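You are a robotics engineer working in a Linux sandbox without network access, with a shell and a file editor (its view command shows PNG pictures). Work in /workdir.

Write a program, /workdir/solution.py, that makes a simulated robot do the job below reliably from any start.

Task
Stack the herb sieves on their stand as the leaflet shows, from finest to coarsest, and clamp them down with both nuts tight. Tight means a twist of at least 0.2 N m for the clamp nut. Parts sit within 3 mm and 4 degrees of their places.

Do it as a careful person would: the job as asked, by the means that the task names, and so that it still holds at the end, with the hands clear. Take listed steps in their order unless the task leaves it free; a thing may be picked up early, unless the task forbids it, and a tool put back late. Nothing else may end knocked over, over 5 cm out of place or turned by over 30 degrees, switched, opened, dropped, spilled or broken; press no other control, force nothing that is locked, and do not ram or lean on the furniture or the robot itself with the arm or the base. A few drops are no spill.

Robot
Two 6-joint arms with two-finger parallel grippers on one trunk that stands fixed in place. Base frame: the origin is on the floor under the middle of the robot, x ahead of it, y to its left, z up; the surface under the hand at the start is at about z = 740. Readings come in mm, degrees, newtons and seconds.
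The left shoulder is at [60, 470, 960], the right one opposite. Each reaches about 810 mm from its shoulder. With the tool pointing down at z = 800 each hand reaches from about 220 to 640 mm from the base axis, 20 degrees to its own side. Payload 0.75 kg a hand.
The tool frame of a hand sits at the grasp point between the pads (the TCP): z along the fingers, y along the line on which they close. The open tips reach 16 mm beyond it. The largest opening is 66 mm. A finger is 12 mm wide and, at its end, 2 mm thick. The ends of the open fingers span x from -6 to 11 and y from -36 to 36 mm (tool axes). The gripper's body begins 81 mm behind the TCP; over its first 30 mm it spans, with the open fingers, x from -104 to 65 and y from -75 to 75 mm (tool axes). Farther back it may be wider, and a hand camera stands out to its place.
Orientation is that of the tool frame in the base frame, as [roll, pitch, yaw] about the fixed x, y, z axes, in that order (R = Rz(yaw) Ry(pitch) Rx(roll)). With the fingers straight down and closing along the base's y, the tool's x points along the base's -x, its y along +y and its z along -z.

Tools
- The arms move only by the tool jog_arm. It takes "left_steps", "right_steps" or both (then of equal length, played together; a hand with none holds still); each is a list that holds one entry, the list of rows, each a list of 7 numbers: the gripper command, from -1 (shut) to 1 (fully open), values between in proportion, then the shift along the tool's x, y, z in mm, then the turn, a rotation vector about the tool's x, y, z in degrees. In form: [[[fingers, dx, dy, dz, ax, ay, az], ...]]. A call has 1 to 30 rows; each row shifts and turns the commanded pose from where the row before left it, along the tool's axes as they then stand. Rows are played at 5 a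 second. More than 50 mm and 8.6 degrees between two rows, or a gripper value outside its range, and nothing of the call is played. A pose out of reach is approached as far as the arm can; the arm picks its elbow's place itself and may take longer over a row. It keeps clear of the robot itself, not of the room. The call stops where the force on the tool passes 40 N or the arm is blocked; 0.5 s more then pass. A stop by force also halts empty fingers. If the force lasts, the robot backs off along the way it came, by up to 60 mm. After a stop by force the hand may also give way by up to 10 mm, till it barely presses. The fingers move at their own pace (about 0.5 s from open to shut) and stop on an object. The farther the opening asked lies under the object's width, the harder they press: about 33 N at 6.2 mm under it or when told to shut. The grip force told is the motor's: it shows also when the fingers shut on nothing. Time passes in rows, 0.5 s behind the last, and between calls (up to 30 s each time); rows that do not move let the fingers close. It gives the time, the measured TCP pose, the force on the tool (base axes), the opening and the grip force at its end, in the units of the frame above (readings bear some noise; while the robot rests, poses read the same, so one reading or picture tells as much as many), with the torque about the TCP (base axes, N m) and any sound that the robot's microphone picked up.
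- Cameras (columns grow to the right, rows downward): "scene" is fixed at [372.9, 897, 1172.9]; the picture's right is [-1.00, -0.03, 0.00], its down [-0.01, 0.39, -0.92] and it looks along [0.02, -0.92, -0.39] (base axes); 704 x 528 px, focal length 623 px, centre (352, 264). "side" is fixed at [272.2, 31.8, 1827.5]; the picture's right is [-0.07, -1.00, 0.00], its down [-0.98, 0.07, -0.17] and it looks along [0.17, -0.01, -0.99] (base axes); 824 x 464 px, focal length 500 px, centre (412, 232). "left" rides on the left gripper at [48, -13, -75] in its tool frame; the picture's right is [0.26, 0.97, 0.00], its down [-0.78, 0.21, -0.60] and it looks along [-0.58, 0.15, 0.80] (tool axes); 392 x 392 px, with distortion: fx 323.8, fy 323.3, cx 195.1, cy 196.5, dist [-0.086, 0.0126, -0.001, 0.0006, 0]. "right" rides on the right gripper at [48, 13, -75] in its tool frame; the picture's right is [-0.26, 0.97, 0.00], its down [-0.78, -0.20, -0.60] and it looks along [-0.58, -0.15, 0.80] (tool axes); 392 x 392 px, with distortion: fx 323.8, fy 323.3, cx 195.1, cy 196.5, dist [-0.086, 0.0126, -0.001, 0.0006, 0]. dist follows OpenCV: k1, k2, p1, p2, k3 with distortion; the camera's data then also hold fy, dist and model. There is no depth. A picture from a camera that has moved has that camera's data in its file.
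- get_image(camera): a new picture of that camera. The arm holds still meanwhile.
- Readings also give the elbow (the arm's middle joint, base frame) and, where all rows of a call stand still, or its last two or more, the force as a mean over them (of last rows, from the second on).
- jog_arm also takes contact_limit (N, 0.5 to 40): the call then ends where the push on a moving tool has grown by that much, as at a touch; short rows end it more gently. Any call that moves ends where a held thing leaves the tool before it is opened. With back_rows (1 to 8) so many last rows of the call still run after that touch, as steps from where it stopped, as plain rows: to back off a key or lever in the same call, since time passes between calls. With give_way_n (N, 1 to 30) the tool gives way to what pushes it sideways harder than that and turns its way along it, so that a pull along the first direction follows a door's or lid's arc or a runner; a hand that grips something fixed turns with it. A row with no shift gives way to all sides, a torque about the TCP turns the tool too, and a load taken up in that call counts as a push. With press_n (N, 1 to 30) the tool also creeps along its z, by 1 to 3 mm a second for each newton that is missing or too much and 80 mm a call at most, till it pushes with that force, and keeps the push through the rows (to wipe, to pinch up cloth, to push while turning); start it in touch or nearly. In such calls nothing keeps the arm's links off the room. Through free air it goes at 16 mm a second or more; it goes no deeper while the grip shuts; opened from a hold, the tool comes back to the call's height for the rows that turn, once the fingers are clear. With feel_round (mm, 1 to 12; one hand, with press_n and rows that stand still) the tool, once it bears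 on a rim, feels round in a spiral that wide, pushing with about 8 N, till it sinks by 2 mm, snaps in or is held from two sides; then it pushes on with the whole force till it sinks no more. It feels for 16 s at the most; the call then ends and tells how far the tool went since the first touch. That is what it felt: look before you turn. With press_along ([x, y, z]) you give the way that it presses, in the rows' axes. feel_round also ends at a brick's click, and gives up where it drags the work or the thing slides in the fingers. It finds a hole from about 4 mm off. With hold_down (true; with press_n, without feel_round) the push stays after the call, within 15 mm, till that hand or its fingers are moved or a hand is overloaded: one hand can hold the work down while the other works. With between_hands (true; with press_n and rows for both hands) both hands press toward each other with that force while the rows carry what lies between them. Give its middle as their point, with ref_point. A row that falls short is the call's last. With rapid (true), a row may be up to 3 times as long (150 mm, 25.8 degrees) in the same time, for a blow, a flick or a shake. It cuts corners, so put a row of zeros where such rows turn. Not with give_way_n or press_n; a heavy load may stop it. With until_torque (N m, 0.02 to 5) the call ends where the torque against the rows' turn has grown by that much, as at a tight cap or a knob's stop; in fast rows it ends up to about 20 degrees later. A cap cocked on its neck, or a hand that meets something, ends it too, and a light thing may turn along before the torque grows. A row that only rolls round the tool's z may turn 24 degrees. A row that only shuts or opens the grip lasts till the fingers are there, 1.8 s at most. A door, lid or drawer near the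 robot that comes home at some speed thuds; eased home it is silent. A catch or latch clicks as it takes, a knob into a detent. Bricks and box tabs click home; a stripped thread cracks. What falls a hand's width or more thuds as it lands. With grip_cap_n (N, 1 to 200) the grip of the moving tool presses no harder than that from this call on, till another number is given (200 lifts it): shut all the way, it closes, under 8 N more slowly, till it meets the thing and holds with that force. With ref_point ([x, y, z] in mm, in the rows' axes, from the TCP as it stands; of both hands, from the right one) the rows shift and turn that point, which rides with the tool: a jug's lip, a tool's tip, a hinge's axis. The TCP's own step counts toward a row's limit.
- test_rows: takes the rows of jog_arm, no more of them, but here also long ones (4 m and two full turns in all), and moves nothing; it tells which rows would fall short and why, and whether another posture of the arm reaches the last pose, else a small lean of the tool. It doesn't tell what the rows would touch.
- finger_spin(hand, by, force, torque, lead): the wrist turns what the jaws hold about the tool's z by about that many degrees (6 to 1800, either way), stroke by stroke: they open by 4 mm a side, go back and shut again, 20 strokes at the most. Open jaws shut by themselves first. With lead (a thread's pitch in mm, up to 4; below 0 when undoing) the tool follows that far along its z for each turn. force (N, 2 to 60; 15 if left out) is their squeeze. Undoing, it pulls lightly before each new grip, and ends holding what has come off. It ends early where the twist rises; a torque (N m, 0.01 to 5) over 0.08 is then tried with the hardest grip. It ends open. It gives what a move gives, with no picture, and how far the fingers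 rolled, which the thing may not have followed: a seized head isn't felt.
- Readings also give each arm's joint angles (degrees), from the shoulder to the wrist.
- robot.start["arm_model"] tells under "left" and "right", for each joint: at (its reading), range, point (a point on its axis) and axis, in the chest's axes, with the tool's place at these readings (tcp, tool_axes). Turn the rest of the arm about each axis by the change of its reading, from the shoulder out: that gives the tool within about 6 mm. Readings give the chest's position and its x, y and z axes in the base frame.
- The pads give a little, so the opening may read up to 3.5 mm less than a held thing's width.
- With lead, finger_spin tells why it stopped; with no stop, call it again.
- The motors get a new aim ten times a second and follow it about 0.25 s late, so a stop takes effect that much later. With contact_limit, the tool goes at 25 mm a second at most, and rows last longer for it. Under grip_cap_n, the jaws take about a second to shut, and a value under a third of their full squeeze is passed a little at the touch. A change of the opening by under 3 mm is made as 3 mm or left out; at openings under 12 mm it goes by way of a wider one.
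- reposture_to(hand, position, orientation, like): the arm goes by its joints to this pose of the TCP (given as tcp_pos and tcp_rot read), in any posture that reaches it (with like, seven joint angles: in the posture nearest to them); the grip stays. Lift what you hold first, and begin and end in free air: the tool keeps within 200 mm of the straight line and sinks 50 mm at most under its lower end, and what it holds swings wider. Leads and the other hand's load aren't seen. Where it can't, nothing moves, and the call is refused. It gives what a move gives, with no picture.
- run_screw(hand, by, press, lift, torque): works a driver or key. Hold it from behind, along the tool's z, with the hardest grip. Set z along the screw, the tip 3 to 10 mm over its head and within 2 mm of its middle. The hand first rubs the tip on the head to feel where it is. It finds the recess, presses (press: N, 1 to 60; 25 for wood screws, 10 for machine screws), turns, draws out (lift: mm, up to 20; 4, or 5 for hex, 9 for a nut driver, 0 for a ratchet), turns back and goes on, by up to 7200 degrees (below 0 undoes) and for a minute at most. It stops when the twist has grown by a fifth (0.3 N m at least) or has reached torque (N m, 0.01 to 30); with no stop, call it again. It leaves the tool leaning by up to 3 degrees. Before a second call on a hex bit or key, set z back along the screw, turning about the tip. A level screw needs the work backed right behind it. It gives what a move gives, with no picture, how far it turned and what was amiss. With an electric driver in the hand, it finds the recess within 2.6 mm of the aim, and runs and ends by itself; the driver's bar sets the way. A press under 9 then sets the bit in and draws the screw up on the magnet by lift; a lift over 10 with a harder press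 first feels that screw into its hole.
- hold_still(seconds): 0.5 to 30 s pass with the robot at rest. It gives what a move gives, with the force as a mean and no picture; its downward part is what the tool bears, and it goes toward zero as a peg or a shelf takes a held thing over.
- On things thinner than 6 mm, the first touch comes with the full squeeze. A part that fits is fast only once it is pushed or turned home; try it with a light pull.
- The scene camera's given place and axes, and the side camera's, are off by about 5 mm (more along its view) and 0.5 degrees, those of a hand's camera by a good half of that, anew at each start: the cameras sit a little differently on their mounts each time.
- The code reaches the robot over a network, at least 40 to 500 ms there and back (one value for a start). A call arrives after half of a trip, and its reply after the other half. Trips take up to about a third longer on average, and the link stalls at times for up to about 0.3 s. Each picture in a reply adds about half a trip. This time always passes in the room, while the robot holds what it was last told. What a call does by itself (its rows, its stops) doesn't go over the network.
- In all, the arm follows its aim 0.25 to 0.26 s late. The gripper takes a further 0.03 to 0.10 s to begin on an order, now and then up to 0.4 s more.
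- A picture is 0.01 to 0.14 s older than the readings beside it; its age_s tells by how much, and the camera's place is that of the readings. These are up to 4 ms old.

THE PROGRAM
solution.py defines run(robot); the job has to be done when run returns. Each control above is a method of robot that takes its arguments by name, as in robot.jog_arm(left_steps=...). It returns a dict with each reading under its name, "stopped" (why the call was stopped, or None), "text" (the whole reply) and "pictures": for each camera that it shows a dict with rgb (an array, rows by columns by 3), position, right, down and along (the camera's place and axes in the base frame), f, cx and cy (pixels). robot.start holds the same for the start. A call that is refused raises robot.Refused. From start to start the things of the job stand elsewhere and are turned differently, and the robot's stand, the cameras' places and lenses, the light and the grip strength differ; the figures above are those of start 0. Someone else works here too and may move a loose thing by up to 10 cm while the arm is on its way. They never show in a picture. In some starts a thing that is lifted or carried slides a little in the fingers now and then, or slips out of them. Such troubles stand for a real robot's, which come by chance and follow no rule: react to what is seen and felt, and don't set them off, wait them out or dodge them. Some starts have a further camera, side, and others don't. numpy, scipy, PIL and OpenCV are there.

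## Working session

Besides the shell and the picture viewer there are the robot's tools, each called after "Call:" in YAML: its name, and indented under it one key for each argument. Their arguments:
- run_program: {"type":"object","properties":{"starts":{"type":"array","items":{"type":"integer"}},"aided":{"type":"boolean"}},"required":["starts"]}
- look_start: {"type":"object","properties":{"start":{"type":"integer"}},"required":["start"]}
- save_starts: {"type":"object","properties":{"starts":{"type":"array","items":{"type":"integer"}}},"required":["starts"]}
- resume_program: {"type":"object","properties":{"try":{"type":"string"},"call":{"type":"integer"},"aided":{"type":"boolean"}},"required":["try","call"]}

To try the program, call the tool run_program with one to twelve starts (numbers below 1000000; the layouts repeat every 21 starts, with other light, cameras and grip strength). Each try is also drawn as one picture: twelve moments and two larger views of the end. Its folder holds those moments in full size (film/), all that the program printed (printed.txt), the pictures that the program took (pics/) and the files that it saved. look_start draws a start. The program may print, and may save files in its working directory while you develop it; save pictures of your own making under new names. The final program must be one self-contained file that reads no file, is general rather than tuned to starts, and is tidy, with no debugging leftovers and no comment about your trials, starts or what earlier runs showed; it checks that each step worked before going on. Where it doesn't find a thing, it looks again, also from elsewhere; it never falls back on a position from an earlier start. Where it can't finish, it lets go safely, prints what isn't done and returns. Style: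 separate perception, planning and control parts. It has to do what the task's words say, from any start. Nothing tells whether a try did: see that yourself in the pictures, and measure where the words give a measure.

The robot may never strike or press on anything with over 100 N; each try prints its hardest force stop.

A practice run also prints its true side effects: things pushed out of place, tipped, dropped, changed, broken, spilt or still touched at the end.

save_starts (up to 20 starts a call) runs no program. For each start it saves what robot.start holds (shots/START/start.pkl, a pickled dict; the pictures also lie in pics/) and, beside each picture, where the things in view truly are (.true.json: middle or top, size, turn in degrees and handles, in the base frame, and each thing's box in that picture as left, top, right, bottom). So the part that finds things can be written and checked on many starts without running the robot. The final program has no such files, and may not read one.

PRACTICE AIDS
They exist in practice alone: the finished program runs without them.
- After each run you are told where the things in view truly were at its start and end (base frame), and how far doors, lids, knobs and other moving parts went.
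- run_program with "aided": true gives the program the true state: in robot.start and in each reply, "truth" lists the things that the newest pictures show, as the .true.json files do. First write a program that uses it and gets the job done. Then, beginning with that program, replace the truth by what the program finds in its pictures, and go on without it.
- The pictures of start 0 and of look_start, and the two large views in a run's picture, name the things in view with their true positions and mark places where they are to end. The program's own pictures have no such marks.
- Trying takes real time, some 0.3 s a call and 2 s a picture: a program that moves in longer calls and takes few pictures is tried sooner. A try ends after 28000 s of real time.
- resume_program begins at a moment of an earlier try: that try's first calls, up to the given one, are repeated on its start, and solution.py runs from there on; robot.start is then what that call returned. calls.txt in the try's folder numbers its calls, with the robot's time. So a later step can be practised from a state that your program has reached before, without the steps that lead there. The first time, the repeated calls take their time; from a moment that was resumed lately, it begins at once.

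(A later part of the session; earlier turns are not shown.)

```bash
cd /workdir && sed -n 330,600p src/p4_job.py; cat dev/dry.py dev/wrap.py dev/build.sh dev/resume.sh dev/ed.py dev/rl.py
```

```text
        self.set_down(move.arm, move.drop @ inverse(move.grip.tool))

    def mount(self, thing):
        """Puts one part into its seat on the stand, by way of the other hand if that is much easier."""
        if thing.seat is not None:
            return
        move = plan_mounting(self.world, self.arms, thing)
        relay = move.cost > AWKWARD and plan_relay(self.world, self.world, self.arms, thing, move.cost - 1)
        if relay:
            self.carry(thing, relay)
            move = plan_mounting(self.world, self.arms, thing)
        if move.cost == math.inf:
            raise Failure(f"no hand can bring the {thing.kind} to its place")
        note(thing.kind, move.arm.name, move.grip.tilt, move.grip.side)
        arm, watcher = move.arm, self.rig.other(move.arm)
        self.take(thing, move)
        way = [arm.model.solve(tool) for tool in move.waypoints()]
        target = transform(self.world.one("stand").place @ thing.aim, (0, 0, 12 + ENTRIES["bar"] * (thing.kind == "bar")))
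        self.post_watcher(watcher, target, move.balls())
        self.sight_stand([watcher])
        self.travel(arm, move.waypoints()[-1])
        self.check_grip(arm)
        thing.failed[arm.name, move.grip.tilt, move.grip.side] += 1
        self.rig.move({arm: way[-2::-1]}, STEADY)
        self.insert(arm, thing.aim)
        self.let_go(arm, move.grip.opening - 6)
        thing.place = self.world.one("stand").place @ thing.aim
        thing.lost = not self.spot_on_stack(thing, [arm, watcher])
        self.rig.move({arm: way[1:]}, STEADY)
        if thing.seat is None:
            raise Failure(f"the {thing.kind} does not sit right")

    def stack_part(self, kind):
        thing = self.world.one(kind)
        thing.aim = shift(z=LEVELS[kind])
        self.mount(thing)

    # -----------------------------------------------------------------------------------------
    # The job: moving the stand
    # -----------------------------------------------------------------------------------------

    @contextlib.contextmanager
    def rods_held(self, grips):
        """Keeps each of these hands shut on its own rod. Grips are tool poses in the stand's frame."""
        stand = self.world.one("stand")
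        self.rig.set_fingers(list(grips), ROD_OPENING)
        for arm, grip in grips.items():
            self.travel(arm, off(stand.place @ grip, ROD_WAY))
        self.sight_stand(list(grips))
        try:
            for arm, grip in grips.items():
                self.rig.slide(arm, stand.place @ grip, SLOW)
                self.rig.settle(arm, stand.place @ grip, np.eye(4), (1.0, 1.0, 2, 1.5, 1.5, 1.5), 4)
            self.rig.set_fingers(list(grips), SHUT)
            if not all(ROD_RADIUS < arm.opening < 3 * ROD_RADIUS for arm in grips):
                raise Failure("a hand missed its rod")
            yield
        finally:
            self.rig.set_fingers(list(grips), ROD_OPENING)
            self.rig.move({arm: arm.line(off(arm.tool(), ROD_WAY)) for arm in grips}, SLOW)

    def haul(self, goal):
        """Draws the stand over the table with a hand on each rod."""
        stand = self.world.one("stand")
        for _ in range(5):
            if within(difference(stand.place, goal), np.array((10, 10, 1, 1, 1, 8))):
                return
            place, grips = plan_haul(self.world, self.arms, goal)
            note("haul", place[:2, 3], [(g[2, 3].round(), round(lean_of(g @ TOOL_DOWN))) for g in grips.values()])
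            with self.rods_held(grips):
                grips = {arm: inverse(stand.place) @ arm.tool() for arm in self.arms}
                try:
                    self.rig.move({arm: arm.line(above(place @ grips[arm], 2)) for arm in self.arms}, SLOW, free=False)
                finally:
                    self.world.place_stand(stand_between(grips, stand.place))
            self.sight_stand(self.arms)
        raise Failure("the stand does not follow the hands")

    def nuts(self):
        """For each arm the nut that goes onto the rod on its side."""
        nuts = sorted((thing for thing in self.world.things if thing.kind == "nut"), key=lambda nut: -nut.place[1, 3])
        if nuts[0].aim is None:
            for arm, nut in zip(self.arms, nuts):
                nut.aim = above(own_rod(arm, self.world.one("stand").place), LEVELS["nut"])
        return {arm: max(nuts, key=lambda nut: nut.aim[0, 3] * own_rod(arm, self.world.one("stand").place)[0, 3]) for arm in self.arms}

    def bring_near(self):
        """Clears the way and draws the stand to where the hands reach over its rods."""
        stand, bar = self.world.one("stand"), self.world.one("bar")
        station = standing(*STATION, yaw=90 * np.sign(stand.place[1, 0]))
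        self.home = stand.place if self.home is None else self.home
        self.world.keep_clear = [Thing("stand", place) for place in track(stand.place, station)]
        for thing in self.world.things:
            if thing.kind in CLAMP and apart(thing.place, station) < 2.5 * BAR_LENGTH:
                self.search(thing)
        bar.aim = shift(z=LEVELS["bar"])
        for thing in [*self.nuts().values(), bar]:
            if in_the_way(self.world, thing):
                move = plan_relay(self.world, self.world.with_stand_at(station), self.arms, thing)
                if not move:
                    raise Failure(f"the {thing.kind} cannot be moved out of the way")
                self.carry(thing, move)
        self.haul(station)

    def put_back(self):
        self.haul(self.home)

    # -----------------------------------------------------------------------------------------
    # The job: the nuts
    # -----------------------------------------------------------------------------------------

    def mount_nut(self, arm):
        self.mount(self.nuts()[arm])

    def grip_nut(self, arm, nut, spin, centre):
        """Turns the open hand back to a spin of its wrist and shuts it on a nut. Gives the level at which the nut shows."""
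        self.rig.set_fingers([arm], NUT_OPENING)
        self.rig.roll(arm, spin - arm.read_joints[5], 23)
        seen = self.sight_part(nut, nut.seat, [arm, self.rig.other(arm)], Slack(0.3, 0.3, 2, 0.5, 0.5, 0))
        if not seen:
            raise Failure("a nut does not show on its rod")
        tool = over_nut(seen.place(), yaw_of(arm.tool() @ TOOL_DOWN), centre) @ inverse(compose(seen.views[0].hand)) @ arm.tool()
        if np.linalg.norm(difference(arm.tool(), tool)) > 4:
            self.rig.slide(arm, tool, SLOW)
        self.rig.settle(arm, tool, np.eye(4), (0.5, 0.5, 0.8, 1, 1, 10), 5)
        self.rig.set_fingers([arm], SHUT)
        if abs(arm.opening - 2 * NUT_RADIUS) > 3:
            raise Failure("a hand missed its nut")
        return seen.on_stand()[2, 3]

    def run_down(self, arm, nut):
        """Spins a nut down its thread in long strokes, till it is about to meet the bar."""
        for _ in range(14):
            if nut.seat[2, 3] < NUT_DOWN + 0.1:
                return
            height = max(nut.seat[2, 3], self.grip_nut(arm, nut, -STROKE / 2, 0.0) - 3.5)
            start = arm.read_joints[5]
            twist = self.rig.roll(arm, min(STROKE, (height - NUT_DOWN) / THREAD_PITCH * 360), 20, until_torque=0.22)
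            height -= (arm.read_joints[5] - start) / 360 * THREAD_PITCH
            note("  run", round(height, 1), twist)
            nut.seat[2, 3] = NUT_DOWN if twist is None and height < NUT_DOWN + 2 else height
        raise Failure("a nut does not run down its thread")

    def tighten(self, arm, nut):
        """Turns a nut on in small steps, till the wrist feels enough twist. Takes a new grip where the pads slip."""
        for regrips in range(10):
            if self.grip_nut(arm, nut, -60, PAD_MIDDLE) > NUT_DOWN + 4:
                nut.seat[2, 3] += 3
                raise Failure("a nut is not down on the bar")
            start, most = arm.tool() @ shift(PAD_MIDDLE), 0.0
            for _ in range(10):
                twist = self.rig.roll(arm, 12, 6, PAD_MIDDLE)
                note("  twist", twist, arm.opening, apart(arm.tool() @ shift(PAD_MIDDLE), start))
                if twist is None:
                    break
                if twist >= (TIGHT if regrips < 6 else TIGHT_ENOUGH):
                    return
                if twist < most - 0.1 or apart(arm.tool() @ shift(PAD_MIDDLE), start) > 2.5:
                    break
                most = max(most, twist)
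        raise Failure("a nut does not come tight")

    def screw(self, arm, tight):
        """Runs a nut down, and tightens it if asked, while the other hand holds the stand still."""
        nut, other = self.nuts()[arm], self.rig.other(arm)
        grip = plan_rod_grip(self.world, other, [self.world.one("stand").place])
        if grip is None:
            raise Failure("no hand can hold the stand still")
        with self.rods_held({other: grip}):
            self.rig.set_fingers([arm], NUT_OPENING)
            self.travel(arm, above(over_nut(nut.place, bearing(nut.place[:3, 3] - arm.model.shoulder()) + STROKE / 2), 30))
            try:
                self.run_down(arm, nut)
                if tight:
                    self.tighten(arm, nut)
            finally:
                self.rig.set_fingers([arm], NUT_OPENING)
                self.rig.slide(arm, above(arm.tool(), 40))

    # -----------------------------------------------------------------------------------------
    # The job: its steps, and going on after a mishap
    # -----------------------------------------------------------------------------------------

    def inspect(self):
        """Looks whether every part is still in its seat."""
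        self.watch_stack(LEVELS["orange"])
        seen = self.stack_fit(self.arms)
        good = seen.find()
        report("end", "stand", seen.sightings, compose(seen.stand))
        note("end", [difference(seat, seen.on_stand(index)).round(1).tolist() for index, (_, seat) in enumerate(self.seats())])
        if not good or not all(within(difference(seat, seen.on_stand(index)), SEATED) for index, (_, seat) in enumerate(self.seats())):
            raise Failure("the stack does not look right")

    def clear_hands(self):
        for arm in self.arms:
            self.rest(arm)

    def steps(self):
        """The job's steps, each as its name, what does it and that one's arguments."""
        left, right = self.arms
        return [("find the parts", self.survey),
                *((f"stack the {kind}" + " sieve" * (kind in SIEVES), self.stack_part, kind) for kind in STACK_ORDER),
                ("draw the stand near", self.bring_near), ("fit the bar", self.stack_part, "bar"),
                ("fit the left nut", self.mount_nut, left), ("fit the right nut", self.mount_nut, right),
                ("run the left nut down", self.screw, left, False),  # before the other is tightened, or the bar would tilt
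                ("tighten the right nut", self.screw, right, True), ("tighten the left nut", self.screw, left, True),
                ("put the stand back", self.put_back), ("check the stack", self.inspect), ("take the hands away", self.clear_hands)]

    def free_hands(self):
        """Sets down what the hands still hold, and marks as lost what has slipped out of them."""
        for arm in self.arms:
            if self.held[arm] and self.holds(arm):
                thing, _ = self.held[arm]
                self.rig.slide(arm, above(arm.tool(), 16 + ENTRIES.get(thing.kind, 0)), SLOW)
                self.put_aside(arm)
            elif self.held[arm]:
                thing, grip = self.held[arm]
                thing.place, thing.lost, self.held[arm] = level(arm.tool() @ inverse(grip.tool)), True, None
                self.rig.set_fingers([arm], grip.opening)

    def recover(self):
        """Frees both hands and finds again what was lost."""
        self.free_hands()
        for thing in self.world.things:
            if thing.lost:
                if thing.aim is not None and apart(thing.place, self.world.one("stand").place) < 100:
                    self.watch_stack(thing.aim[2, 3] + 12)
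                    thing.lost = not self.spot_on_stack(thing, self.arms)
                if thing.lost:
                    self.search(thing)
                thing.lost = False

    def persist(self, step, *arguments):
        """Does a step, and after a mishap tidies up and tries it again."""
        for left in range(TRIES, 0, -1):
            try:
                self.recover()
                return step(*arguments)
            except Failure as failure:
                note("  !", failure)
                if left == 1:
                    raise

    def give_up(self):
        for step in (self.free_hands, self.clear_hands):
            with contextlib.suppress(Failure):
                step()


def run(robot):
    job = begin(robot)
    steps = job.steps()
    for count, (_, *step) in enumerate(steps):
        if count < job.done: continue
        try:
            job.persist(*step)
        except Failure as failure:
            job.give_up()
            print(f"Stopped because {failure}. Not done: {', '.join(name for name, *_ in steps[count:])}.")
            return
        job.done = count + 1; checkpoint(job)
    print("The sieves are stacked and clamped.")
"""Dry run of the job with perception replaced by the truth."""
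import sys,os; sys.path.insert(0,'/workdir/dev')
import mock,t4,lib,truth
from lib import *
G=lib.__dict__
def setup(n):
    robot=mock.Mock(n); w,_=t4.true_world(n); job=Job(robot); job.world=w
    for a in job.arms: a.friction.state[:]=[0,.03]; a.wood=np.array([.2,-.4])
    jog=robot.jog_arm; calls=[0,0]
    def j(**k):
        o=jog(**k); calls[0]+=1; calls[1]+=max(len(v[0]) for v in k.values() if isinstance(v,list))
        for a in job.arms:
            if a.asked_opening>0: o[a.name+'_opening']=a.asked_opening
            else: o[a.name+'_opening']=job.held[a][1].width if job.held[a] else job._w
        return o
    robot.jog_arm=j
    take=job.take
    def take2(thing,move): job._w=move.grip.width; take(thing,move); job._w=8
    job.take=take2; job.confirm=lambda a,t:True; job._w=8
    class V:
        def __init__(s,a): s.hand=[a.tool(),Slack(0,0,0,0,0,0),np.eye(4)]
        def behind(s,*a): return s
    job.rig.view=lambda a,t=None:V(a)
    job.in_hand=lambda a:inverse(job.held[a][1].tool)
    def find(s,loose=None,*a):
        if loose: s.parts.insert(0,loose)
        return True
    StackFit.find=find
    notes=[]; G['report']=G['checkpoint']=lambda *a:None; G['TRIES']=1; G['note']=lambda *a:notes.append(' '.join(map(str,a)))
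    for a in job.arms: job.rig.move({a:[a.model.solve(mirrored(a,*SURVEY[-1]))]})
    return job,calls,notes
def go(n,skip):
    job,calls,notes=setup(n); G['begin']=lambda r:job; job.done=1; job.search=lambda t:None; job.give_up=lambda:notes.append('FAIL')
    job.rig.robot.Refused=KeyboardInterrupt
    def roll(arm,angle,*a,**k):
        job._w=25; job.rig.step({arm:[arm.joints()+[0,0,0,0,0,angle]]}); return .4
    job.rig.roll=roll
    rh=job.rods_held
    def rods_held(g): job._w=8; return rh(g)
    job.rods_held=rods_held
    if skip:
        job.done=9
        for k in STACK_ORDER: job.world.one(k).seat=shift(z=LEVELS[k])
        job.world.place_stand(job.world.one('stand').place)
    G['print']=lambda s:s.startswith('Stop') and notes.append('FAIL '+s[:130])
    run(None); print(n,calls,end=' ')
    print('; '.join(x for x in notes if not x.startswith((' ','rods','end')) and (skip or x.startswith(('carry','FAIL')))))
if __name__=='__main__':
    np.set_printoptions(precision=0)
    for n in map(int,sys.argv[2:]): go(n,sys.argv[1]=='end')


# ======================= development wrapper =======================
import sys as _sys, pickle as _pickle, traceback as _traceback, time as _time
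class _Log:
    def __init__(s, robot): s.r=robot; s.start=robot.start; s.log=[('start',{},robot.start)]; s.Refused=robot.Refused; s.truth=None
    def __getattr__(s,n):
        if n.startswith('__'): raise AttributeError(n)
        f=getattr(s.r,n)
        def g(**k):
            o=f(**k); s.log.append((n,k,o))
            if 'truth' in o and n=='get_image': s.truth=o['truth']
            return o
        return g
_run=run
def run(robot):
    global ROBOT
    np.set_printoptions(precision=1, suppress=True, linewidth=200)
    ROBOT=_Log(robot); t=_time.process_time()
    try: _run(ROBOT)
    except Exception: print(_traceback.format_exc()[-(200 if isinstance(_sys.exc_info()[1],Failure) else 900):])
    finally:
        _pickle.dump(ROBOT.log,open('log.pkl','wb'))
        print('calls',len(ROBOT.log)-1,'pics',sum(n=='get_image' for n,_,_ in ROBOT.log),'cpu',round(_time.process_time()-t))
_NAME={'pan':'catch pan','lid':'sieve lid','bar':'clamp bar','nut':'clamp nut','stand':'sieve stand',**{c:c+' sieve' for c in SIEVES}}
_MID={'pan':13,'lid':13.5,'bar':15.5,'nut':9,'stand':107,**{c:13 for c in SIEVES}}
def _true(kind,place):
    c=transform(place,[0,0,_MID[kind]]); T=[t for t in ROBOT.truth or [] if t['name']==_NAME[kind]]
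    if not T: return None,None
    t=min(T,key=lambda t:np.linalg.norm(c-t['centre'])); return c-t['centre'],t
def report(tag,kind,sightings,place,kind2=None,place2=None):
    e,t=_true(kind,place); line=f'  {tag} {kind} '+' '.join(f'{s.hits()}/{s.expected}' for s in sightings[:1])+f' all {sum(s.hits() for s in sightings)}/{sum(s.expected for s in sightings)}'
    if kind2:
        e2,t2=_true(kind2,place2); line+=f' rel {place[:3,3]-place2[:3,3]} lean {lean_of(inverse(place2)@place):.1f}'
        if t and t2: line+=f' | err {e-e2} tilt {t["tilt"]}'
    elif t: line+=f' | err {e} at {t["centre"]} tilt {t["tilt"]}'
    open('report.txt','a').write(f'{len(ROBOT.log)-1}'+line+'\n'); views=list({id(s.view.rgb):s.view for s in sightings}.values()); ims=[]
    for v in views:
        im=cv2.resize(v.rgb[...,::-1],None,fx=2,fy=2,interpolation=cv2.INTER_CUBIC)
        dot=lambda u,c:cv2.circle(im,tuple(int(x) for x in np.clip((u+.5)*2-.5,-1e4,1e4)*16),14,c,-1,cv2.LINE_AA,4)
        for s in sightings:
            if s.view.rgb is v.rgb:
                for _,uv,_,_ in s.outline():
                    for u in uv[s.view.shows(uv)] if len(uv) else []: dot(u,(255,255,0))
                for u in (s.edges if len(s.points) else []): dot(u,(255,0,255))
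        ims.append(im)
    cv2.imwrite(f'r{len(ROBOT.log)-1:04d}_{tag}_{kind}.jpg',np.hstack(ims),[cv2.IMWRITE_JPEG_QUALITY,80])
def _plain(o):
    if isinstance(o,np.ndarray): return {'__a':o.tolist()}
    return o
class _P(_pickle.Pickler):
    def persistent_id(s,o):
        if o is ROBOT: return 'robot'
        if isinstance(o,type) and globals().get(o.__name__) is o: return 'c:'+o.__name__
class _U(_pickle.Unpickler):
    def persistent_load(s,i): return ROBOT if i=='robot' else globals()[i[2:]]
def checkpoint(job):
    import io,zlib
    b=io.BytesIO(); _P(b,2).dump(job); open(f'cp{len(ROBOT.log)-1:04d}.bin','wb').write(zlib.compress(b.getvalue()))
    note('cp')
def note(*a):
    open('report.txt','a').write(f'{len(ROBOT.log)-1} # '+' '.join(map(str,a))+'\n')
    if a[0].strip()=='!': print(len(ROBOT.log)-1,*a)
def begin(robot):
    import io,zlib,base64
    if 'RESUME' in globals():
        return _U(io.BytesIO(zlib.decompress(base64.b64decode(RESUME)))).load()
    job=Job(robot); job.done=0
    return job
#!/bin/bash
# build.sh [extra files]: parts + extras + dev wrapper
cd /workdir; ( for f in src/p*.py "$@" dev/wrap.py; do cat $f; echo; done ) > solution.py
#!/bin/bash
# resume.sh RUN CALL [extra files]: build with that checkpoint
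cd /workdir; f=runs/$1/cp$(printf %04d $2).bin; shift; shift
echo "RESUME='$(base64 -w0 $f)'" > /tmp/resume.py
dev/build.sh /tmp/resume.py "$@"; wc -c solution.py
def sub(p,a,b):
    p='/workdir/src/'+{0:'p0_head',1:'p1_see',2:'p2_plan',3:'p3_control',4:'p4_job'}[p]+'.py'
    s=open(p).read(); assert s.count(a)==1,(p,a,s.count(a)); open(p,'w').write(s.replace(a,b))
def between(p,a,z,b):
    p='/workdir/src/'+{0:'p0_head',1:'p1_see',2:'p2_plan',3:'p3_control',4:'p4_job'}[p]+'.py'
    s=open(p).read(); assert s.count(a)==1,(p,a,s.count(a)); i=s.index(a); j=s.index(z,i) if z else len(s); open(p,'w').write(s[:i]+b+s[j:])
"""Loads a logged run with the calibration of its first checkpoint."""
from lib import *
import lib,io,zlib
NAME={'pan':'catch pan','lid':'sieve lid','bar':'clamp bar','nut':'clamp nut','stand':'sieve stand',**{c:c+' sieve' for c in SIEVES}}
MID={'pan':13,'lid':13.5,'bar':15.5,'nut':9,'stand':107,**{c:13 for c in SIEVES}}
class U(pickle.Unpickler):
    def persistent_load(s,i): return None if i=='robot' else lib.__dict__[i[2:]]
def cp(path): return U(io.BytesIO(zlib.decompress(open(path,'rb').read()))).load()
class Run:
    def __init__(s,run,base=None):
        s.dir=f'/workdir/runs/{run}'; s.log=pickle.load(open(s.dir+'/log.pkl','rb'))
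        s.job=cp(base or sorted(glob.glob(s.dir+'/cp*.bin'))[0])
        s.reports=[(int(f[1:5]),*f[6:-4].split('_')) for f in sorted(os.listdir(s.dir)) if f.endswith('.jpg')]
    def view(s,i):
        n,k,o=s.log[i]; assert n=='get_image'; rd=next(o for _,_,o in s.log[i::-1] if 'left_tcp_pos' in o)
        a=s.job.arms[k['camera']=='right']; a.note(rd); a.play=None; p=o['pictures'][a.name]
        v=s.job.rig.view(a,(p,a.chain(camera_pose(p)@inverse(a.model.mount[1])),a.opening)); v.arm=a; v.truth=o.get('truth',[]); return v
    def true(s,i,kind,near=None):
        for n,k,o in s.log[i::-1]:
            T=[t for t in o.get('truth',[]) if t['name']==NAME[kind]] if n in('get_image','start') else []
            if T: return T[0] if near is None else min(T,key=lambda t:np.linalg.norm(near-t['centre']))
def mid(kind,place): return transform(place,[0,0,MID[kind]])
```

```bash
cd /workdir && sed -n 1,340p src/p1_see.py
```

```text
# ---------------------------------------------------------------------------------------------
# Perception: colours, outlines and the fit of outlines to pictures
# ---------------------------------------------------------------------------------------------

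WOOD_FROM_GREY = np.array([0.18, -0.35])  # log(R/G) and log(B/G) of the table, less those of grey
PAINTS = {  # hue, its half range and the least saturation, in the same log colour plane
    "red": (-9, 22, 0.55), "orange": (-55, 14, 0.75), "yellow": (-84, 12, 0.68),
    "green": (-140, 35, 0.3), "blue": (140, 35, 0.28), "purple": (52, 35, 0.28)}
GAMMA = 2.2


def log_colour(rgb):
    logs = np.log(cv2.GaussianBlur(rgb.astype(np.float32), (0, 0), 0.9) + 4)
    return logs[..., 0] - logs[..., 1], logs[..., 2] - logs[..., 1], logs.max(-1)


def wood_colour(images):
    """The commonest wood-like colour in one camera's images. It gives that camera's colour cast."""
    reds, blues = np.arange(0.06, 0.44, 0.01), np.arange(-0.68, -0.24, 0.01)
    counts = 0
    for image in images:
        red, blue, light = log_colour(image)
        lit = light > math.log(50)
        counts = counts + np.histogram2d(red[lit], blue[lit], [reds, blues])[0]
    i, j = np.unravel_index(ndimage.gaussian_filter(counts, 1.5).argmax(), counts.shape)
    return np.array([reds[i], blues[j]]) + 0.005


def sample(image, pixels):
    """Bilinear samples of an image at an array of pixel places."""
    flat = np.clip(pixels, -1e4, 1e4).astype(np.float32).reshape(-1, 2)
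    count = len(flat)
    flat = np.vstack([flat, np.zeros((512 - count % 512, 2), np.float32)]).reshape(-1, 512, 2)
    values = cv2.remap(image, flat, None, cv2.INTER_LINEAR, borderMode=cv2.BORDER_REPLICATE)
    return values.reshape((-1,) + image.shape[2:])[:count].reshape(pixels.shape[:-1] + image.shape[2:])


class Slack:
    """A small unknown correction of a pose (shift, rotation vector), with the spread expected of each part."""

    def __init__(self, *spread):
        self.spread = np.array(spread, float)
        self.value = np.zeros(6)


def matrix_of(link):
    return nudge(link.value) if isinstance(link, Slack) else link


def compose(chain):
    """The pose at the end of a chain of fixed poses and slacks."""
    matrix = np.eye(4)
    for link in chain:
        matrix = matrix @ matrix_of(link)
    return matrix


class View:
    """One picture, with its lens, the chain that leads to its camera and its colour classes."""

    def __init__(self, picture, wood, hand, mount, opening):
        self.rgb, self.hand, self.chain, self.opening = picture["rgb"], hand, hand + mount, opening
        self.focal = np.array([picture["f"], picture.get("fy", picture["f"])])
        self.centre = np.array([picture["cx"], picture["cy"]])
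        self.distortion = np.array(picture.get("dist", np.zeros(5)), float)
        self.size = np.array(self.rgb.shape[1::-1])
        red, blue, self.light = log_colour(self.rgb)
        self.red, self.blue = red - wood[0] + WOOD_FROM_GREY[0], blue - wood[1] + WOOD_FROM_GREY[1]
        on_wood = np.hypot(red - wood[0], blue - wood[1]) < 0.1
        self.light -= np.median(self.light[on_wood]) if on_wood.sum() > 500 else math.log(150)
        self.linear = cv2.GaussianBlur((self.rgb.astype(np.float32) / 255) ** GAMMA, (0, 0), 0.6)
        self.maps = {}
        self.hidden = np.zeros(self.rgb.shape[:2], np.float32)
        self.hidden = self.behind(*(transform(compose(hand), finger_hull(opening, side)) for side in (1, -1))).hidden

    def behind(self, *hulls):
        """The same view, less what lies behind the convex hull of each set of points."""
        view = copy.copy(self)
        view.hidden = self.hidden.copy()
        for points in hulls:
            points = transform(inverse(compose(self.chain)), points)
            if (points[:, 2] > 12).any():
                corners = cv2.convexHull(np.round(self.project(points[points[:, 2] > 12])).astype(np.int32))
                cv2.polylines(cv2.fillConvexPoly(view.hidden, corners, 1.0), [corners], True, 1.0, 2)
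        return view

    def map(self, name):
        """How well each pixel fits a colour class, from 0 to 1."""
        if name not in self.maps:
            saturation, lit = np.hypot(self.red, self.blue), ramp(self.light, -1.15, -0.75)
            if name == "dark":
                fits = (1 - lit) * ramp(saturation, 0.55, 0.35)
            elif name == "grey":
                fits = lit * ramp(saturation, 0.27, 0.15)
            elif name == "wood":
                off = np.hypot(self.red - 0.2, (self.blue + 0.39) * 0.7)
                fits = ramp(off, 0.2, 0.11) * ramp(self.light, -1.5, -1.1)
            else:
                hue, width, least = PAINTS[name]
                off = np.abs(wrap(np.degrees(np.arctan2(self.blue, self.red)) - hue))
                fits = ramp(off, width + 4, width - 4) * ramp(saturation, least - 0.1, least + 0.1)
                fits = fits * ramp(self.light, -2.4, -1.9)
            self.maps[name] = fits.astype(np.float32)
        return self.maps[name]

    def project(self, points):
        """The pixels of points given in the camera's frame."""
        depth = np.maximum(points[..., 2], 1.0)
        x, y = points[..., 0] / depth, points[..., 1] / depth
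        k1, k2, p1, p2, k3 = self.distortion
        r2 = np.minimum(x * x + y * y, 2.0)
        gain = 1 + r2 * (k1 + r2 * (k2 + r2 * k3))
        bent = [x * gain + 2 * p1 * x * y + p2 * (r2 + 2 * x * x), y * gain + p1 * (r2 + 2 * y * y) + 2 * p2 * x * y]
        return np.stack(bent, -1) * self.focal + self.centre

    def pixels(self, points):
        """The pixels of points given in the base frame."""
        return self.project(transform(inverse(compose(self.chain)), points))

    def on_level(self, pixels, z):
        """Where the rays of pixels meet a level plane."""
        lens = np.array([[self.focal[0], 0, self.centre[0]], [0, self.focal[1], self.centre[1]], [0, 0, 1]])
        flat = cv2.undistortPoints(np.asarray(pixels, float).reshape(-1, 1, 2), lens, self.distortion)[:, 0]
        camera = compose(self.chain)
        rays = np.c_[flat, np.ones(len(flat))] @ camera[:3, :3].T
        return camera[:3, 3] + rays * (z - camera[2, 3]) / np.minimum(rays[:, 2:], -1e-3)

    def shows(self, pixels):
        return ((pixels > 2) & (pixels < self.size - 3)).all(-1) & (sample(self.hidden, pixels) < 0.5)


# A shape is a list of functions. Each takes the camera's place in the thing's frame and gives the points,
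# tangents and outward directions of a piece of the outline, and the colour class just inside it (None: any).


def circle(radius, z, count):
    angles = (np.arange(count) + 0.5) * 2 * math.pi / count
    out = np.c_[np.cos(angles), np.sin(angles), np.zeros(count)]
    return out * radius + [0, 0, z], np.c_[-out[:, 1], out[:, 0], out[:, 2]], out


def segment(start, end, out, step=4.0):
    start, end = np.array(start, float), np.array(end, float)
    count = max(2, int(np.linalg.norm(end - start) / step))
    points = start + (end - start) * ((np.arange(count) + 0.5) / count)[:, None]
    return points, np.tile(unit(end - start), (count, 1)), np.tile(np.array(out, float), (count, 1))


def joined(pieces, colour):
    pieces = pieces or [(np.zeros((0, 3)),) * 3]
    return tuple(np.vstack(arrays) for arrays in zip(*pieces)) + (colour,)


def line(start, end, out, colour, step=4.0):
    return lambda eye: segment(start, end, out, step) + (colour,)


def disc(radius, z, colour, count=72, at=(0, 0), hole=False):
    points, tangents, out = circle(radius, z, count)
    return lambda eye: (points + [*at, 0], tangents, -out if hole else out, colour)


def turned(rings, colour, count=72):
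    """The round edges of a turned thing that lie on its silhouette. Rings are (radius, z)."""
    def piece(eye):
        pieces = []
        for radius, z in rings:
            points, tangents, out = circle(radius, z, count)
            across = unit(np.cross(tangents, points - eye))
            across *= np.sign((across * out).sum(1))[:, None]
            outermost = np.ones(count, bool)
            for other_radius, other_z in rings:
                outermost &= (across * out).sum(1) * (other_radius - radius) + across[:, 2] * (other_z - z) < 1e-6
            pieces.append((points[outermost], tangents[outermost], across[outermost]))
        return joined(pieces, colour)
    return piece


def flanks(radius, low, high, colour, at=(0, 0), step=2.5):
    """The two straight sides of an upright cylinder."""
    def piece(eye):
        towards = eye[:2] - at
        if np.linalg.norm(towards) < radius * 1.05:
            return joined([], colour)
        half = math.degrees(math.acos(radius / np.linalg.norm(towards)))
        outs = [turn(2, bearing(towards) + side * half)[:3, 0] for side in (1, -1)]
        return joined([segment(out * radius + [*at, low], out * radius + [*at, high], out, step) for out in outs], colour)
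    return piece


def block(length, width, low, high, colour):
    """The edges of a box that lie on its silhouette."""
    middle, half, axes = np.array([0, 0, (low + high) / 2]), np.array([length, width, high - low]) / 2, np.eye(3)

    def piece(eye):
        pieces, towards = [], eye - middle
        for i, a, b in itertools.product(range(3), (-1, 1), (-1, 1)):
            j, k = (i + 1) % 3, (i + 2) % 3
            if (a * towards[j] > half[j]) != (b * towards[k] > half[k]):
                centre, along = middle + a * half[j] * axes[j] + b * half[k] * axes[k], (half[i] - 1) * axes[i]
                pieces.append(segment(centre - along, centre + along, a * axes[j] + b * axes[k]))
        return joined(pieces, colour)
    return piece


def near_arc(radius, z, colour, hole=False, within=math.inf):
    """The half of a round edge that faces the camera, if that is within a distance."""
    points, tangents, out = circle(radius, z, 96)

    def piece(eye):
        facing = (((eye - points) * out).sum(1) > 0) & (np.linalg.norm(eye) < within)
        return points[facing], tangents[facing], out[facing] * (-1 if hole else 1), colour
    return piece


WALL = [(RING_RADIUS - RIM_BEVEL, RING_HEIGHT), (RING_RADIUS, RING_HEIGHT - RIM_BEVEL), (RING_RADIUS, SKIRT_HEIGHT)]
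SKIRT = [(SKIRT_RADIUS, SKIRT_BEVEL), (SKIRT_RADIUS - SKIRT_BEVEL, 0)]
COVER = [(RING_RADIUS, LID_EDGE), (RING_RADIUS, SKIRT_HEIGHT)]
KNOB = turned([(KNOB_RADIUS - 1.2, LID_TOP + 0.8), (KNOB_RADIUS, KNOB_TOP - 2.5), (KNOB_RADIUS - 2.5, KNOB_TOP)], "dark", 24)
PLATE = block(PLATE_LENGTH, PLATE_WIDTH, PLATE_BOTTOM, PLATE_TOP, "grey")
SEAT = turned([(SEAT_RADIUS, PLATE_TOP), (SEAT_RADIUS, SEAT_TOP)], "dark")
SHAFT = [flanks(ROD_RADIUS, PLATE_TOP + 10, LEVELS["bar"] + BEAM_BOTTOM, None, step=4.0)]
THREAD = [flanks(ROD_RADIUS, LEVELS["bar"] + BAR_TOP, ROD_TOP - 2, None, step=2.0)]


def ring_outline(colour, skirt):
    return [turned(WALL + skirt, colour, 96), flanks(RING_RADIUS, SKIRT_HEIGHT + 1, RING_HEIGHT - 1, colour, step=1.5)]


def ring_edges(colour, skirt):
    """All the edges of a sieve or the pan that show from near by."""
    return ring_outline(colour, skirt) + [near_arc(RING_BORE, RING_HEIGHT, colour, hole=True), near_arc(*WALL[0], None, within=140)]


def lid_edges(skirt):
    return [turned(COVER + skirt, None, 96), near_arc(*COVER[0], None, within=140), KNOB]


SHAPES = {  # the outlines by which things are found on the table
    **{colour: ring_outline(colour, SKIRT) for colour in SIEVES},
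    "pan": [disc(RING_RADIUS, RING_HEIGHT, "grey")],
    "lid": [disc(RING_RADIUS, LID_EDGE, "grey"), KNOB],
    "bar": [block(BAR_LENGTH, BAR_WIDTH, BEAM_BOTTOM, BAR_TOP, "dark")],
    "nut": [disc(NUT_RADIUS, KNURL_TOP, "grey", 36)],
    "stand": [PLATE, SEAT]}
DETAILS = {  # the edges by which they are measured from near by
    **SHAPES, **{colour: ring_edges(colour, SKIRT) for colour in SIEVES}, "pan": ring_edges(None, SKIRT), "lid": lid_edges(SKIRT),
    "bar": [block(BAR_LENGTH, BAR_WIDTH, BEAM_BOTTOM, BAR_TOP, None)]
           + [disc(BAR_BORE, BAR_TOP, None, 16, (x, 0), hole=True) for x in (ROD_OFFSET, -ROD_OFFSET)],
    "nut": [turned([(COLLAR_RADIUS, 0), (NUT_RADIUS, KNURL_BOTTOM), (NUT_RADIUS, KNURL_TOP), (NUT_RADIUS - 0.9, NUT_HEIGHT)], None, 48),
            flanks(NUT_RADIUS, KNURL_BOTTOM, KNURL_TOP, None, step=1.5), near_arc(NUT_RADIUS, KNURL_TOP, "grey"),
            disc(NUT_BORE, NUT_HEIGHT, None, 36, hole=True)]}
NESTED = {  # those that are left of them in the stack
    **DETAILS, **{colour: ring_edges(colour, []) for colour in SIEVES}, "pan": ring_edges(None, []), "lid": lid_edges([])}


def finger_section(z):
    """A finger's front edge, back edge (tool x) and thickness at a place along the tool."""
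    return -2.4 - 0.35 * (FINGER_TIP - z), 7.2 + 0.21 * (FINGER_TIP - z), 3.0 + 0.41 * (FINGER_TIP - z)


def finger_hull(opening, side):
    """Points that enclose one finger, with a little margin, in the tool's frame."""
    z = np.linspace(FINGER_TIP + 0.7, -58.0, 16)
    front, back, thickness = finger_section(z)
    return np.vstack([np.c_[x, side * (opening / 2 + y) + 0 * z, z]
                      for x in (front - 0.8, back + 0.8) for y in (-0.7, thickness + 3)])


def finger_shape(opening):
    """The two long edges of each finger that the hand's own camera sees against the table."""
    edges = [((-3.3, 0.45, 13.4), (-18.5, 4.6, -30.2), (-1, -1, 0)), ((7.8, 6.6, 12.8), (17.2, 24.9, -32.0), (1, 1, 0))]
    aside = np.array([0, opening / 2, 0])
    return [line((start + aside) * mirror, (end + aside) * mirror, out * mirror, "finger", 2.0)
            for start, end, out in edges for mirror in np.array([[1, 1, 1], [1, -1, 1]])]


class Sighting:
    """A shape at the end of a chain, as one view shows it."""

    def __init__(self, view, shape, chain):
        self.view, self.shape, self.chain = view, shape, chain
        self.points, self.expected = np.zeros((0, 3)), 0

    def in_camera(self):
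        return inverse(compose(self.view.chain)) @ compose(self.chain)

    def outline(self):
        """Each piece's points, their pixels and the outward directions in the picture, and its colour class."""
        relative, view = self.in_camera(), self.view
        eye = inverse(relative)[:3, 3]
        for piece in self.shape:
            points, tangents, out, colour = piece(eye)
            across = unit(np.cross(tangents, points - eye))
            across *= np.sign((across * out).sum(1))[:, None]
            pixels, ahead, beside = (view.project(transform(relative, points + 0.1 * d)) for d in (0, tangents, across))
            normals = unit((ahead - pixels)[:, ::-1] * [-1, 1])
            normals *= np.sign((normals * (beside - pixels)).sum(1))[:, None]
            front = transform(relative, points)[:, 2] > 15
            yield points[front], pixels[front], normals[front], colour

    def corners(self):
        """The outline's points in the base frame."""
        return transform(compose(self.chain), np.vstack([piece[0] for piece in self.outline()]))

    def probe(self, width):
        """Looks across the outline, up to width pixels each way, for edges with the right colour inside.

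        Gives the points' pixels, and for each point and offset the exact offset, quality and contrast of an edge there.
        """
        view, pieces = self.view, []
        offsets = np.arange(-width - 2.5, width + 2.51, 0.5)
        for points, pixels, normals, colour in self.outline():
            shown = view.shows(pixels)
            points, pixels, normals = points[shown], pixels[shown], normals[shown]
            probes = pixels[:, None] + normals[:, None] * offsets[:, None]
            colours = sample(view.linear, probes)
            slope = np.linalg.norm(colours[:, 2:] - colours[:, :-2], axis=2)[:, 3:-3]
            before, peak, after = slope[:, :-2], slope[:, 1:-1], slope[:, 2:]
            contrast = peak / (np.linalg.norm(colours, axis=2)[:, 5:-5] + 0.02)
            quality = (peak >= before) * (peak > after) * ramp(contrast, 0.02, 0.08) * view.shows(probes[:, 5:-5])
            if colour:
                member = sample(view.map(colour), probes)
                quality = quality * (member[:, :-10] + member[:, 2:-8]) * (2 - member[:, 10:] - member[:, 8:-2]) / 4
            exact = offsets[5:-5] + np.clip(0.25 * (before - after) / np.minimum(before - 2 * peak + after, -1e-9), -0.3, 0.3)
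            pieces.append((points, normals, pixels, exact, quality, contrast))
        self.points, self.normals, *found = (np.concatenate(arrays) for arrays in zip(*pieces))
        self.edges, self.expected = found[0], len(self.points)
        return found

    def match(self, width):
        """Pairs each point of the outline with the likeliest edge near it."""
        pixels, exact, quality, contrast = self.probe(width)
        best = np.arange(len(pixels)), (quality * np.sqrt(contrast) * np.exp(-0.5 * (exact / width) ** 2)).argmax(1)
        good = quality[best] > 0.15
        self.edges = (pixels + self.normals * exact[best][:, None])[good]
        self.points, self.normals, self.weights = self.points[good], self.normals[good], quality[best][good]

    def misfit(self, relative, moved=0.0):
        return ((self.view.project(transform(relative, self.points + moved)) - self.edges) * self.normals).sum(1)
```

```bash
cd /workdir && sed -n 340,660p src/p1_see.py
```

```text
        return ((self.view.project(transform(relative, self.points + moved)) - self.edges) * self.normals).sum(1)

    def hits(self):
        return int((np.abs(self.misfit(self.in_camera())) < 1.2).sum()) if len(self.points) else 0

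    def linearised(self, slacks):
        """The points' misfits, and how they change with each part of these slacks, counted in spreads."""
        relative = self.in_camera()
        misfit = self.misfit(relative)
        slope = np.array([self.misfit(relative, step) - misfit for step in np.eye(3) * 0.01]).T * 100
        levers, to_thing = np.zeros((6, 6 * len(slacks))), inverse(compose(self.chain))
        for sign, chain in ((1, self.chain), (-1, self.view.chain)):
            frame = to_thing
            for link in chain:
                frame = frame @ matrix_of(link)
                if isinstance(link, Slack) and link in slacks:
                    axes, lever = frame[:3, :3], np.zeros((6, 6))
                    lever[:3, :3], lever[3:, 3:], lever[:3, 3:] = axes, axes, np.radians(np.cross(frame[:3, 3], axes.T).T)
                    levers[:, 6 * slacks.index(link):][:, :6] += sign * lever * link.spread
        return misfit, np.c_[slope, np.radians(np.cross(self.points, slope))] @ levers

    def trust(self):
        """The weight of one point. Neighbours err alike, so an outline counts for at most 40 points of 0.5 px."""
        return min(1.0, 40 / max(len(self.points), 1)) / 0.5 ** 2


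def in_spreads(slacks):
    return np.concatenate([slack.value / np.maximum(slack.spread, 1e-9) for slack in slacks])


def move_slacks(slacks, step):
    for slack, part in zip(slacks, step.reshape(-1, 6)):
        slack.value = slack.value + slack.spread * part


def adjust(sightings, slacks, scales):
    """Sets the slacks so that the outlines meet the edges matched to them. One robust step for each scale (px)."""
    for scale in scales:
        normal, pull = np.eye(6 * len(slacks)), in_spreads(slacks)
        for sighting in sightings:
            if len(sighting.points):
                misfit, jacobian = sighting.linearised(slacks)
                weights = sighting.trust() * sighting.weights / (1 + (misfit / scale) ** 2) ** 2
                normal += jacobian.T @ (jacobian * weights[:, None])
                pull += jacobian.T @ (weights * misfit)
        move_slacks(slacks, -np.linalg.solve(normal, pull))


def seek(sightings, slacks, width, scatter=1.0, trials=300):
    """Tries many settings of the slacks, so as not to settle on the wrong one of several like edges."""
    jacobians, nearest, qualities, trusts = [], [], [], []
    for sighting in sightings:
        _, exact, quality, contrast = sighting.probe(width)
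        if sighting.expected:
            quality = quality * ramp(contrast, -0.15, 0.25)
            distance = np.abs(np.arange(-width, width + 0.1, 0.5)[:, None] - exact[:, None])
            best = (quality[:, None] / (1 + distance ** 2)).argmax(2)
            jacobians.append(sighting.linearised(slacks)[1])
            nearest.append(np.take_along_axis(exact, best, 1))
            qualities.append(np.take_along_axis(quality, best, 1))
            trusts.append(np.full(sighting.expected, sighting.trust()))
    if not jacobians:
        return
    jacobian, nearest, quality, trust = (np.concatenate(arrays) for arrays in (jacobians, nearest, qualities, trusts))
    start = in_spreads(slacks)
    steps = np.random.default_rng(0).normal(size=(trials, len(start))) * np.linspace(0, 1.5 * scatter, trials)[:, None]
    solver = np.linalg.inv(0.5 * jacobian.T @ (jacobian * trust[:, None]) + np.eye(len(start)))
    for scale in np.geomspace(width / 3, 0.9, 16):
        offsets = steps @ jacobian.T
        cells = np.arange(len(trust)), np.clip(np.round(2 * (offsets + width)).astype(int), 0, nearest.shape[1] - 1)
        misfit = nearest[cells] - offsets
        weights = trust * quality[cells] / (1 + (misfit / scale) ** 2) ** 2
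        steps += ((weights * misfit) @ jacobian - start - steps) @ solver
    move_slacks(slacks, steps[(0.5 * weights.sum(1) - 0.5 * ((start + steps) ** 2).sum(1)).argmax()])


def fit(sightings, slacks, widths=(6, 3, 2)):
    """Matches and adjusts in turn, with ever narrower searches."""
    for width in widths:
        for sighting in sightings:
            sighting.match(width)
        adjust(sightings, slacks, [width, max(0.7, width * 0.4)])


def home_in(sightings, slacks, width):
    """Finds the best of all nearby fits."""
    seek(sightings, slacks, width)
    seek(sightings, slacks, 5, scatter=0.3)
    fit(sightings, slacks, (2, 2))


def home_in_from(starts, sightings, slack):
    """Homes in from one start after another, till a fit is convincing, and keeps the best."""
    fits = []
    for start in starts:
        slack.value = np.array(start, float)
        home_in(sightings, [slack], 20)
        fits.append((sum(s.hits() for s in sightings) - in_spreads([slack]) @ in_spreads([slack]), slack.value))
        if shown_well(*sightings, share=0.7):
            break
    slack.value = max(fits, key=lambda found: found[0])[1]
    fit(sightings, [slack], (2,))


def shown_well(*sightings, share=0.45, least=25):
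    return sum(s.hits() for s in sightings) >= max(least, share * sum(s.expected for s in sightings))


PLAY = {"ring": (1.2, 1.2, 0.2, 0.15, 0.15, 0), "bar": (0.7, 0.7, 0.7, 1, 1, 0.7), "nut": (0.3, 0.3, 0.5, 0.5, 0.5, 0)}  # in the seats


class StackFit:
    """The stand and the parts in their seats on it, and maybe one loose part, fitted to some views at once."""

    def __init__(self, views, place, seats):
        self.views, self.stand = views, [place, Slack(3, 3, 0.7, 0.15, 0.15, 1.5)]
        self.slacks = [self.stand[1]] + [view.hand[-2] for view in views]
        self.parts = [(kind, NESTED[kind], self.stand + [seat, Slack(*PLAY.get(kind, PLAY["ring"]))]) for kind, seat in seats]
        self.sightings, self.loose = [], []

    def layers(self, view):
        """Sightings of the parts and then of the stand, each less what hides it."""
        eye, stand = compose(view.chain), self.stand
        layers = [(compose(chain)[2, 3] + (kind in CLAMP) * (1000 + BAR_TOP), shape, chain) for kind, shape, chain in self.parts]
        for rod in (stand + [shift(x=offset)] for offset in (ROD_OFFSET, -ROD_OFFSET)):
            in_front = apart(compose(rod), eye) < apart(compose(stand), eye)
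            layers += [(1000 + TABLE + ROD_TOP, THREAD, rod), (1000 + TABLE if in_front else 2, SHAFT, rod)]
        layers += [(1, [SEAT], stand), (0, [PLATE], stand)]
        sightings = {}
        for index, (_, shape, chain) in sorted(enumerate(layers), key=lambda layer: -layer[1][0]):
            sightings[index] = Sighting(view, shape, chain)
            view = view.behind(sightings[index].corners())
        return [sightings[index] for index in range(len(layers))]

    def find(self, loose=None, slack=None, starts=()):
        """Does the fit and tells whether everything showed well. The loose part (kind, shape, chain) becomes the first."""
        slacks = self.slacks + [chain[-1] for _, _, chain in self.parts]
        if loose:
            self.parts.insert(0, loose)
            slacks.append(slack)
        seek([sighting for view in self.views for sighting in self.layers(view)[bool(loose):]], self.slacks, 12)
        if loose:
            home_in_from(starts, [self.layers(view)[0] for view in self.views], slack)
        layers = [self.layers(view) for view in self.views]
        self.sightings, self.loose = sum(layers, []), [own[0] for own in layers if loose]
        fit(self.sightings, slacks, (4, 2, 2))
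        return shown_well(*self.sightings, least=80) and (not loose or shown_well(*self.loose))

    def place(self, index=0):
        return compose(self.parts[index][2])

    def on_stand(self, index=0):
        """A part's pose in the stand's frame."""
        return inverse(compose(self.stand)) @ self.place(index)


# ---------------------------------------------------------------------------------------------
# Perception: finding the things
# ---------------------------------------------------------------------------------------------

BLOBS = {  # the colour class that gives a thing away, and the height and width of that patch
    **{colour: (colour, 16.0, 2 * RING_RADIUS) for colour in SIEVES},
    "pan": ("grey", RING_HEIGHT, 2 * RING_RADIUS), "lid": ("grey", LID_TOP, 2 * RING_RADIUS),
    "nut": ("grey", NUT_HEIGHT, 2 * NUT_RADIUS), "bar": ("dark", BAR_TOP - 5, BAR_LENGTH * 0.8),
    "stand": ("dark", SEAT_TOP - 4, 2 * SEAT_RADIUS), "plate": ("grey", PLATE_TOP, PLATE_LENGTH)}
OBLONG = ("bar", "stand")


def seeds(view, kind):
    """Rough poses on the table of the patches that could be this kind of thing."""
    colour, height, width = BLOBS[kind]
    mask = ((view.map(colour) > 0.5) & (view.hidden < 0.5)).astype(np.uint8)
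    stats = cv2.connectedComponentsWithStats(cv2.morphologyEx(mask, cv2.MORPH_CLOSE, np.ones((3, 3))))[2][1:]
    for left, top, columns, rows, area in stats:
        place = view.on_level([[left + columns / 2, top + rows / 2]], TABLE + height)[0]
        distance = np.linalg.norm(place - compose(view.chain)[:3, 3])
        size = width * view.focal[0] / distance
        if distance < 800 and 0.45 < max(columns, rows) / size < 1.9 and area > 0.04 * size ** 2:
            yield standing(place[0], place[1])


def slide_to_colours(view, shape, guess, reach, scales=(1.0,), yaws=(0.0,)):
    """The pose near a guess at which the outline best encloses its colours. Reach is in mm."""
    camera = compose(view.chain)
    middle = transform(inverse(camera), guess[:3, 3])
    reach = min(reach * view.focal[0] / max(middle[2], 30.0), 90.0)
    band = max(1.5, reach / 10)
    moves = np.stack(np.meshgrid(*[np.linspace(-reach, reach, 15)] * 2), -1).reshape(-1, 2)
    best_score, best = -1.0, guess
    for yaw, scale in itertools.product(yaws, scales):
        trial = guess @ turn(2, yaw)
        trial[:3, 3] = transform(camera, middle / scale)
        score = np.zeros(len(moves))
        for _, pixels, normals, colour in Sighting(view, shape, [trial]).outline():
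            if colour and len(pixels):
                probes, out = moves[:, None] + pixels[::2], band * normals[::2]
                member = view.map(colour)
                score += (sample(member, probes - out) * (1 - sample(member, probes + out)) * view.shows(probes)).sum(1)
        if score.max() > best_score:
            best_score, best = score.max(), trial
            aside = np.append(moves[score.argmax()] / view.focal * middle[2], 0)
            best[:3, 3] = transform(camera, (middle + aside) / scale)
    return best


def looks_real(sighting, kind):
    """Whether enough of a fitted outline was found, with the table round it and the right inside."""
    view, pieces = sighting.view, list(sighting.outline())
    whole = sum(len(piece[0]) for piece in pieces)
    if sighting.expected < 0.5 * whole or sighting.hits() < max(14, 0.55 * sighting.expected):
        return False
    _, pixels, normals, _ = pieces[0]
    outside = pixels + normals * max(3.0, 0.08 * np.ptp(pixels, axis=0).max())
    if sample(view.map("wood"), outside)[view.shows(outside)].sum() < 0.2 * len(pixels):
        return False
    if kind in ("pan", "lid"):
        middle = view.pixels(transform(compose(sighting.chain), circle(5.0, KNOB_TOP - 3, 8)[0]))
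        return view.shows(middle).all() and (sample(view.map("dark"), middle).mean() > 0.5) == (kind == "lid")
    return True


def sight(view, kind, guess, reach, calibrated=True, any_yaw=False):
    """Fits one thing that stands on the table near a guess. Gives the sighting, or None."""
    yaws = (np.arange(0, 180, 7.5) if any_yaw else (-6, 0, 6)) if kind in OBLONG else (0,)
    found = slide_to_colours(view, SHAPES[kind], guess, reach, (1.0,) if calibrated else (0.87, 1.0, 1.15), yaws)
    if calibrated:
        eye, ray = compose(view.chain)[:3, 3], found[:3, 3] - compose(view.chain)[:3, 3]
        found[:3, 3] = eye + ray * (guess[2, 3] - eye[2]) / min(ray[2], -1.0)
    loose = (1.0, 0.3, 0.3) if calibrated else (30.0, 4.0, 4.0)
    slack = Slack(25, 25, *loose, 8 * (kind in OBLONG))
    sighting = Sighting(view, SHAPES[kind], [found, slack])
    fit([sighting], [slack], (8, 5, 3, 2))
    return sighting if looks_real(sighting, kind) and abs(slack.value[2]) < 4 * loose[0] else None


def detect(view, kinds, calibrated=True):
    """All sightings of these kinds of things on the table in a view, as (kind, sighting)."""
    found = []
    for kind in kinds:
        for guess in seeds(view, kind):
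            sighting = sight(view, kind, guess, 0.35 * BLOBS[kind][2], calibrated, any_yaw=True)
            if sighting and not any(kind == other and apart(place_of(sighting), place_of(seen)) < 15 for other, seen in found):
                found.append((kind, sighting))
    return found


def find_stack(view, seats):
    """The pose of the stand, wherever a view shows it with these parts in their seats, or None."""
    for guess in seeds(view, "plate"):
        for reach, yaws in ((70, np.arange(0, 180, 7.5)), (15, (-4, -2, 0, 2, 4))):
            guess = standing(*view.on_level(view.pixels(transform(guess, (0, 0, PLATE_TOP))), TABLE + PLATE_TOP)[0, :2], yaw=yaw_of(guess))
            guess = slide_to_colours(view, [PLATE], guess, reach, yaws=yaws)
        seen = StackFit([view], level(guess), seats)
        if seen.find():
            return compose(seen.stand)
    return None


def place_of(sighting):
    return compose(sighting.chain)


def apart(a, b):
    return math.hypot(a[0, 3] - b[0, 3], a[1, 3] - b[1, 3])


def level(matrix, z=TABLE):
    return standing(matrix[0, 3], matrix[1, 3], z, yaw_of(matrix))


def agreeing(sightings, radius):
    """Groups sightings by place, the best supported group first."""
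    groups = []
    while sightings:
        near = [[b for b in sightings if apart(place_of(a), place_of(b)) < radius] for a in sightings]
        groups.append(sorted(max(near, key=lambda group: sum(s.hits() for s in group)), key=Sighting.hits, reverse=True))
        sightings = [s for s in sightings if s not in groups[-1]]
    return groups


def sight_fingers(views):
    """Finds a hand's fingers against the wood in its own views. That tells how its camera sits."""
    views = sorted(views, key=lambda view: -view.map("wood")[view.size[1] // 4:].sum())[:5]
    steady = copy.copy(views[0])
    steady.linear, steady.hidden = np.median([view.linear for view in views], axis=0), 0 * steady.hidden
    steady.maps = {"finger": 1 - np.max([view.map("wood") * ramp(view.light, -0.7, -0.4) for view in views], axis=0)}
    slack = Slack(0.4, 0.4, 0.8, 0.3, 0.3, 0.3)
    sighting = Sighting(steady, finger_shape(steady.opening), steady.hand + [slack])
    fit([sighting], [steady.chain[-2], slack], (28, 20, 12, 6, 3, 2))
    return sighting


def calibrate(views, slacks, fixed, kinds, calibrated):
    """Fits the arms' slacks and the things' places to all views, and to the fixed sightings, at once.

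    Gives the kind, pose and sightings of each thing found.
    """
    seen = [pair for view in views for pair in detect(view, kinds, calibrated)]
    things, slacks = [], slacks + [view.hand[-2] for view in views]
    for kind in kinds:
        groups = agreeing([s for k, s in seen if k == kind], 20 if calibrated else 150)
        for group in groups[:2 if kind == "nut" else 1]:
            chain = [level(place_of(group[0])), Slack(300, 300, 0, 0, 0, 30 * (kind in OBLONG))]
            for sighting in group:
                turned_by = yaw_of(place_of(sighting)) - yaw_of(chain[0])
                sighting.points = transform(turn(2, turned_by - wrap(turned_by, 180) * (kind in OBLONG)), sighting.points)
                sighting.chain = chain
            things.append((kind, chain, group))
            slacks.append(chain[1])
    sightings = fixed + [sighting for _, _, group in things for sighting in group]
    adjust(sightings, slacks, (4, 2) if calibrated else (200, 60, 20, 8, 4, 2))
    fit(sightings, slacks, (3, 2))
    return [(kind, compose(chain), group) for kind, chain, group in things]
```

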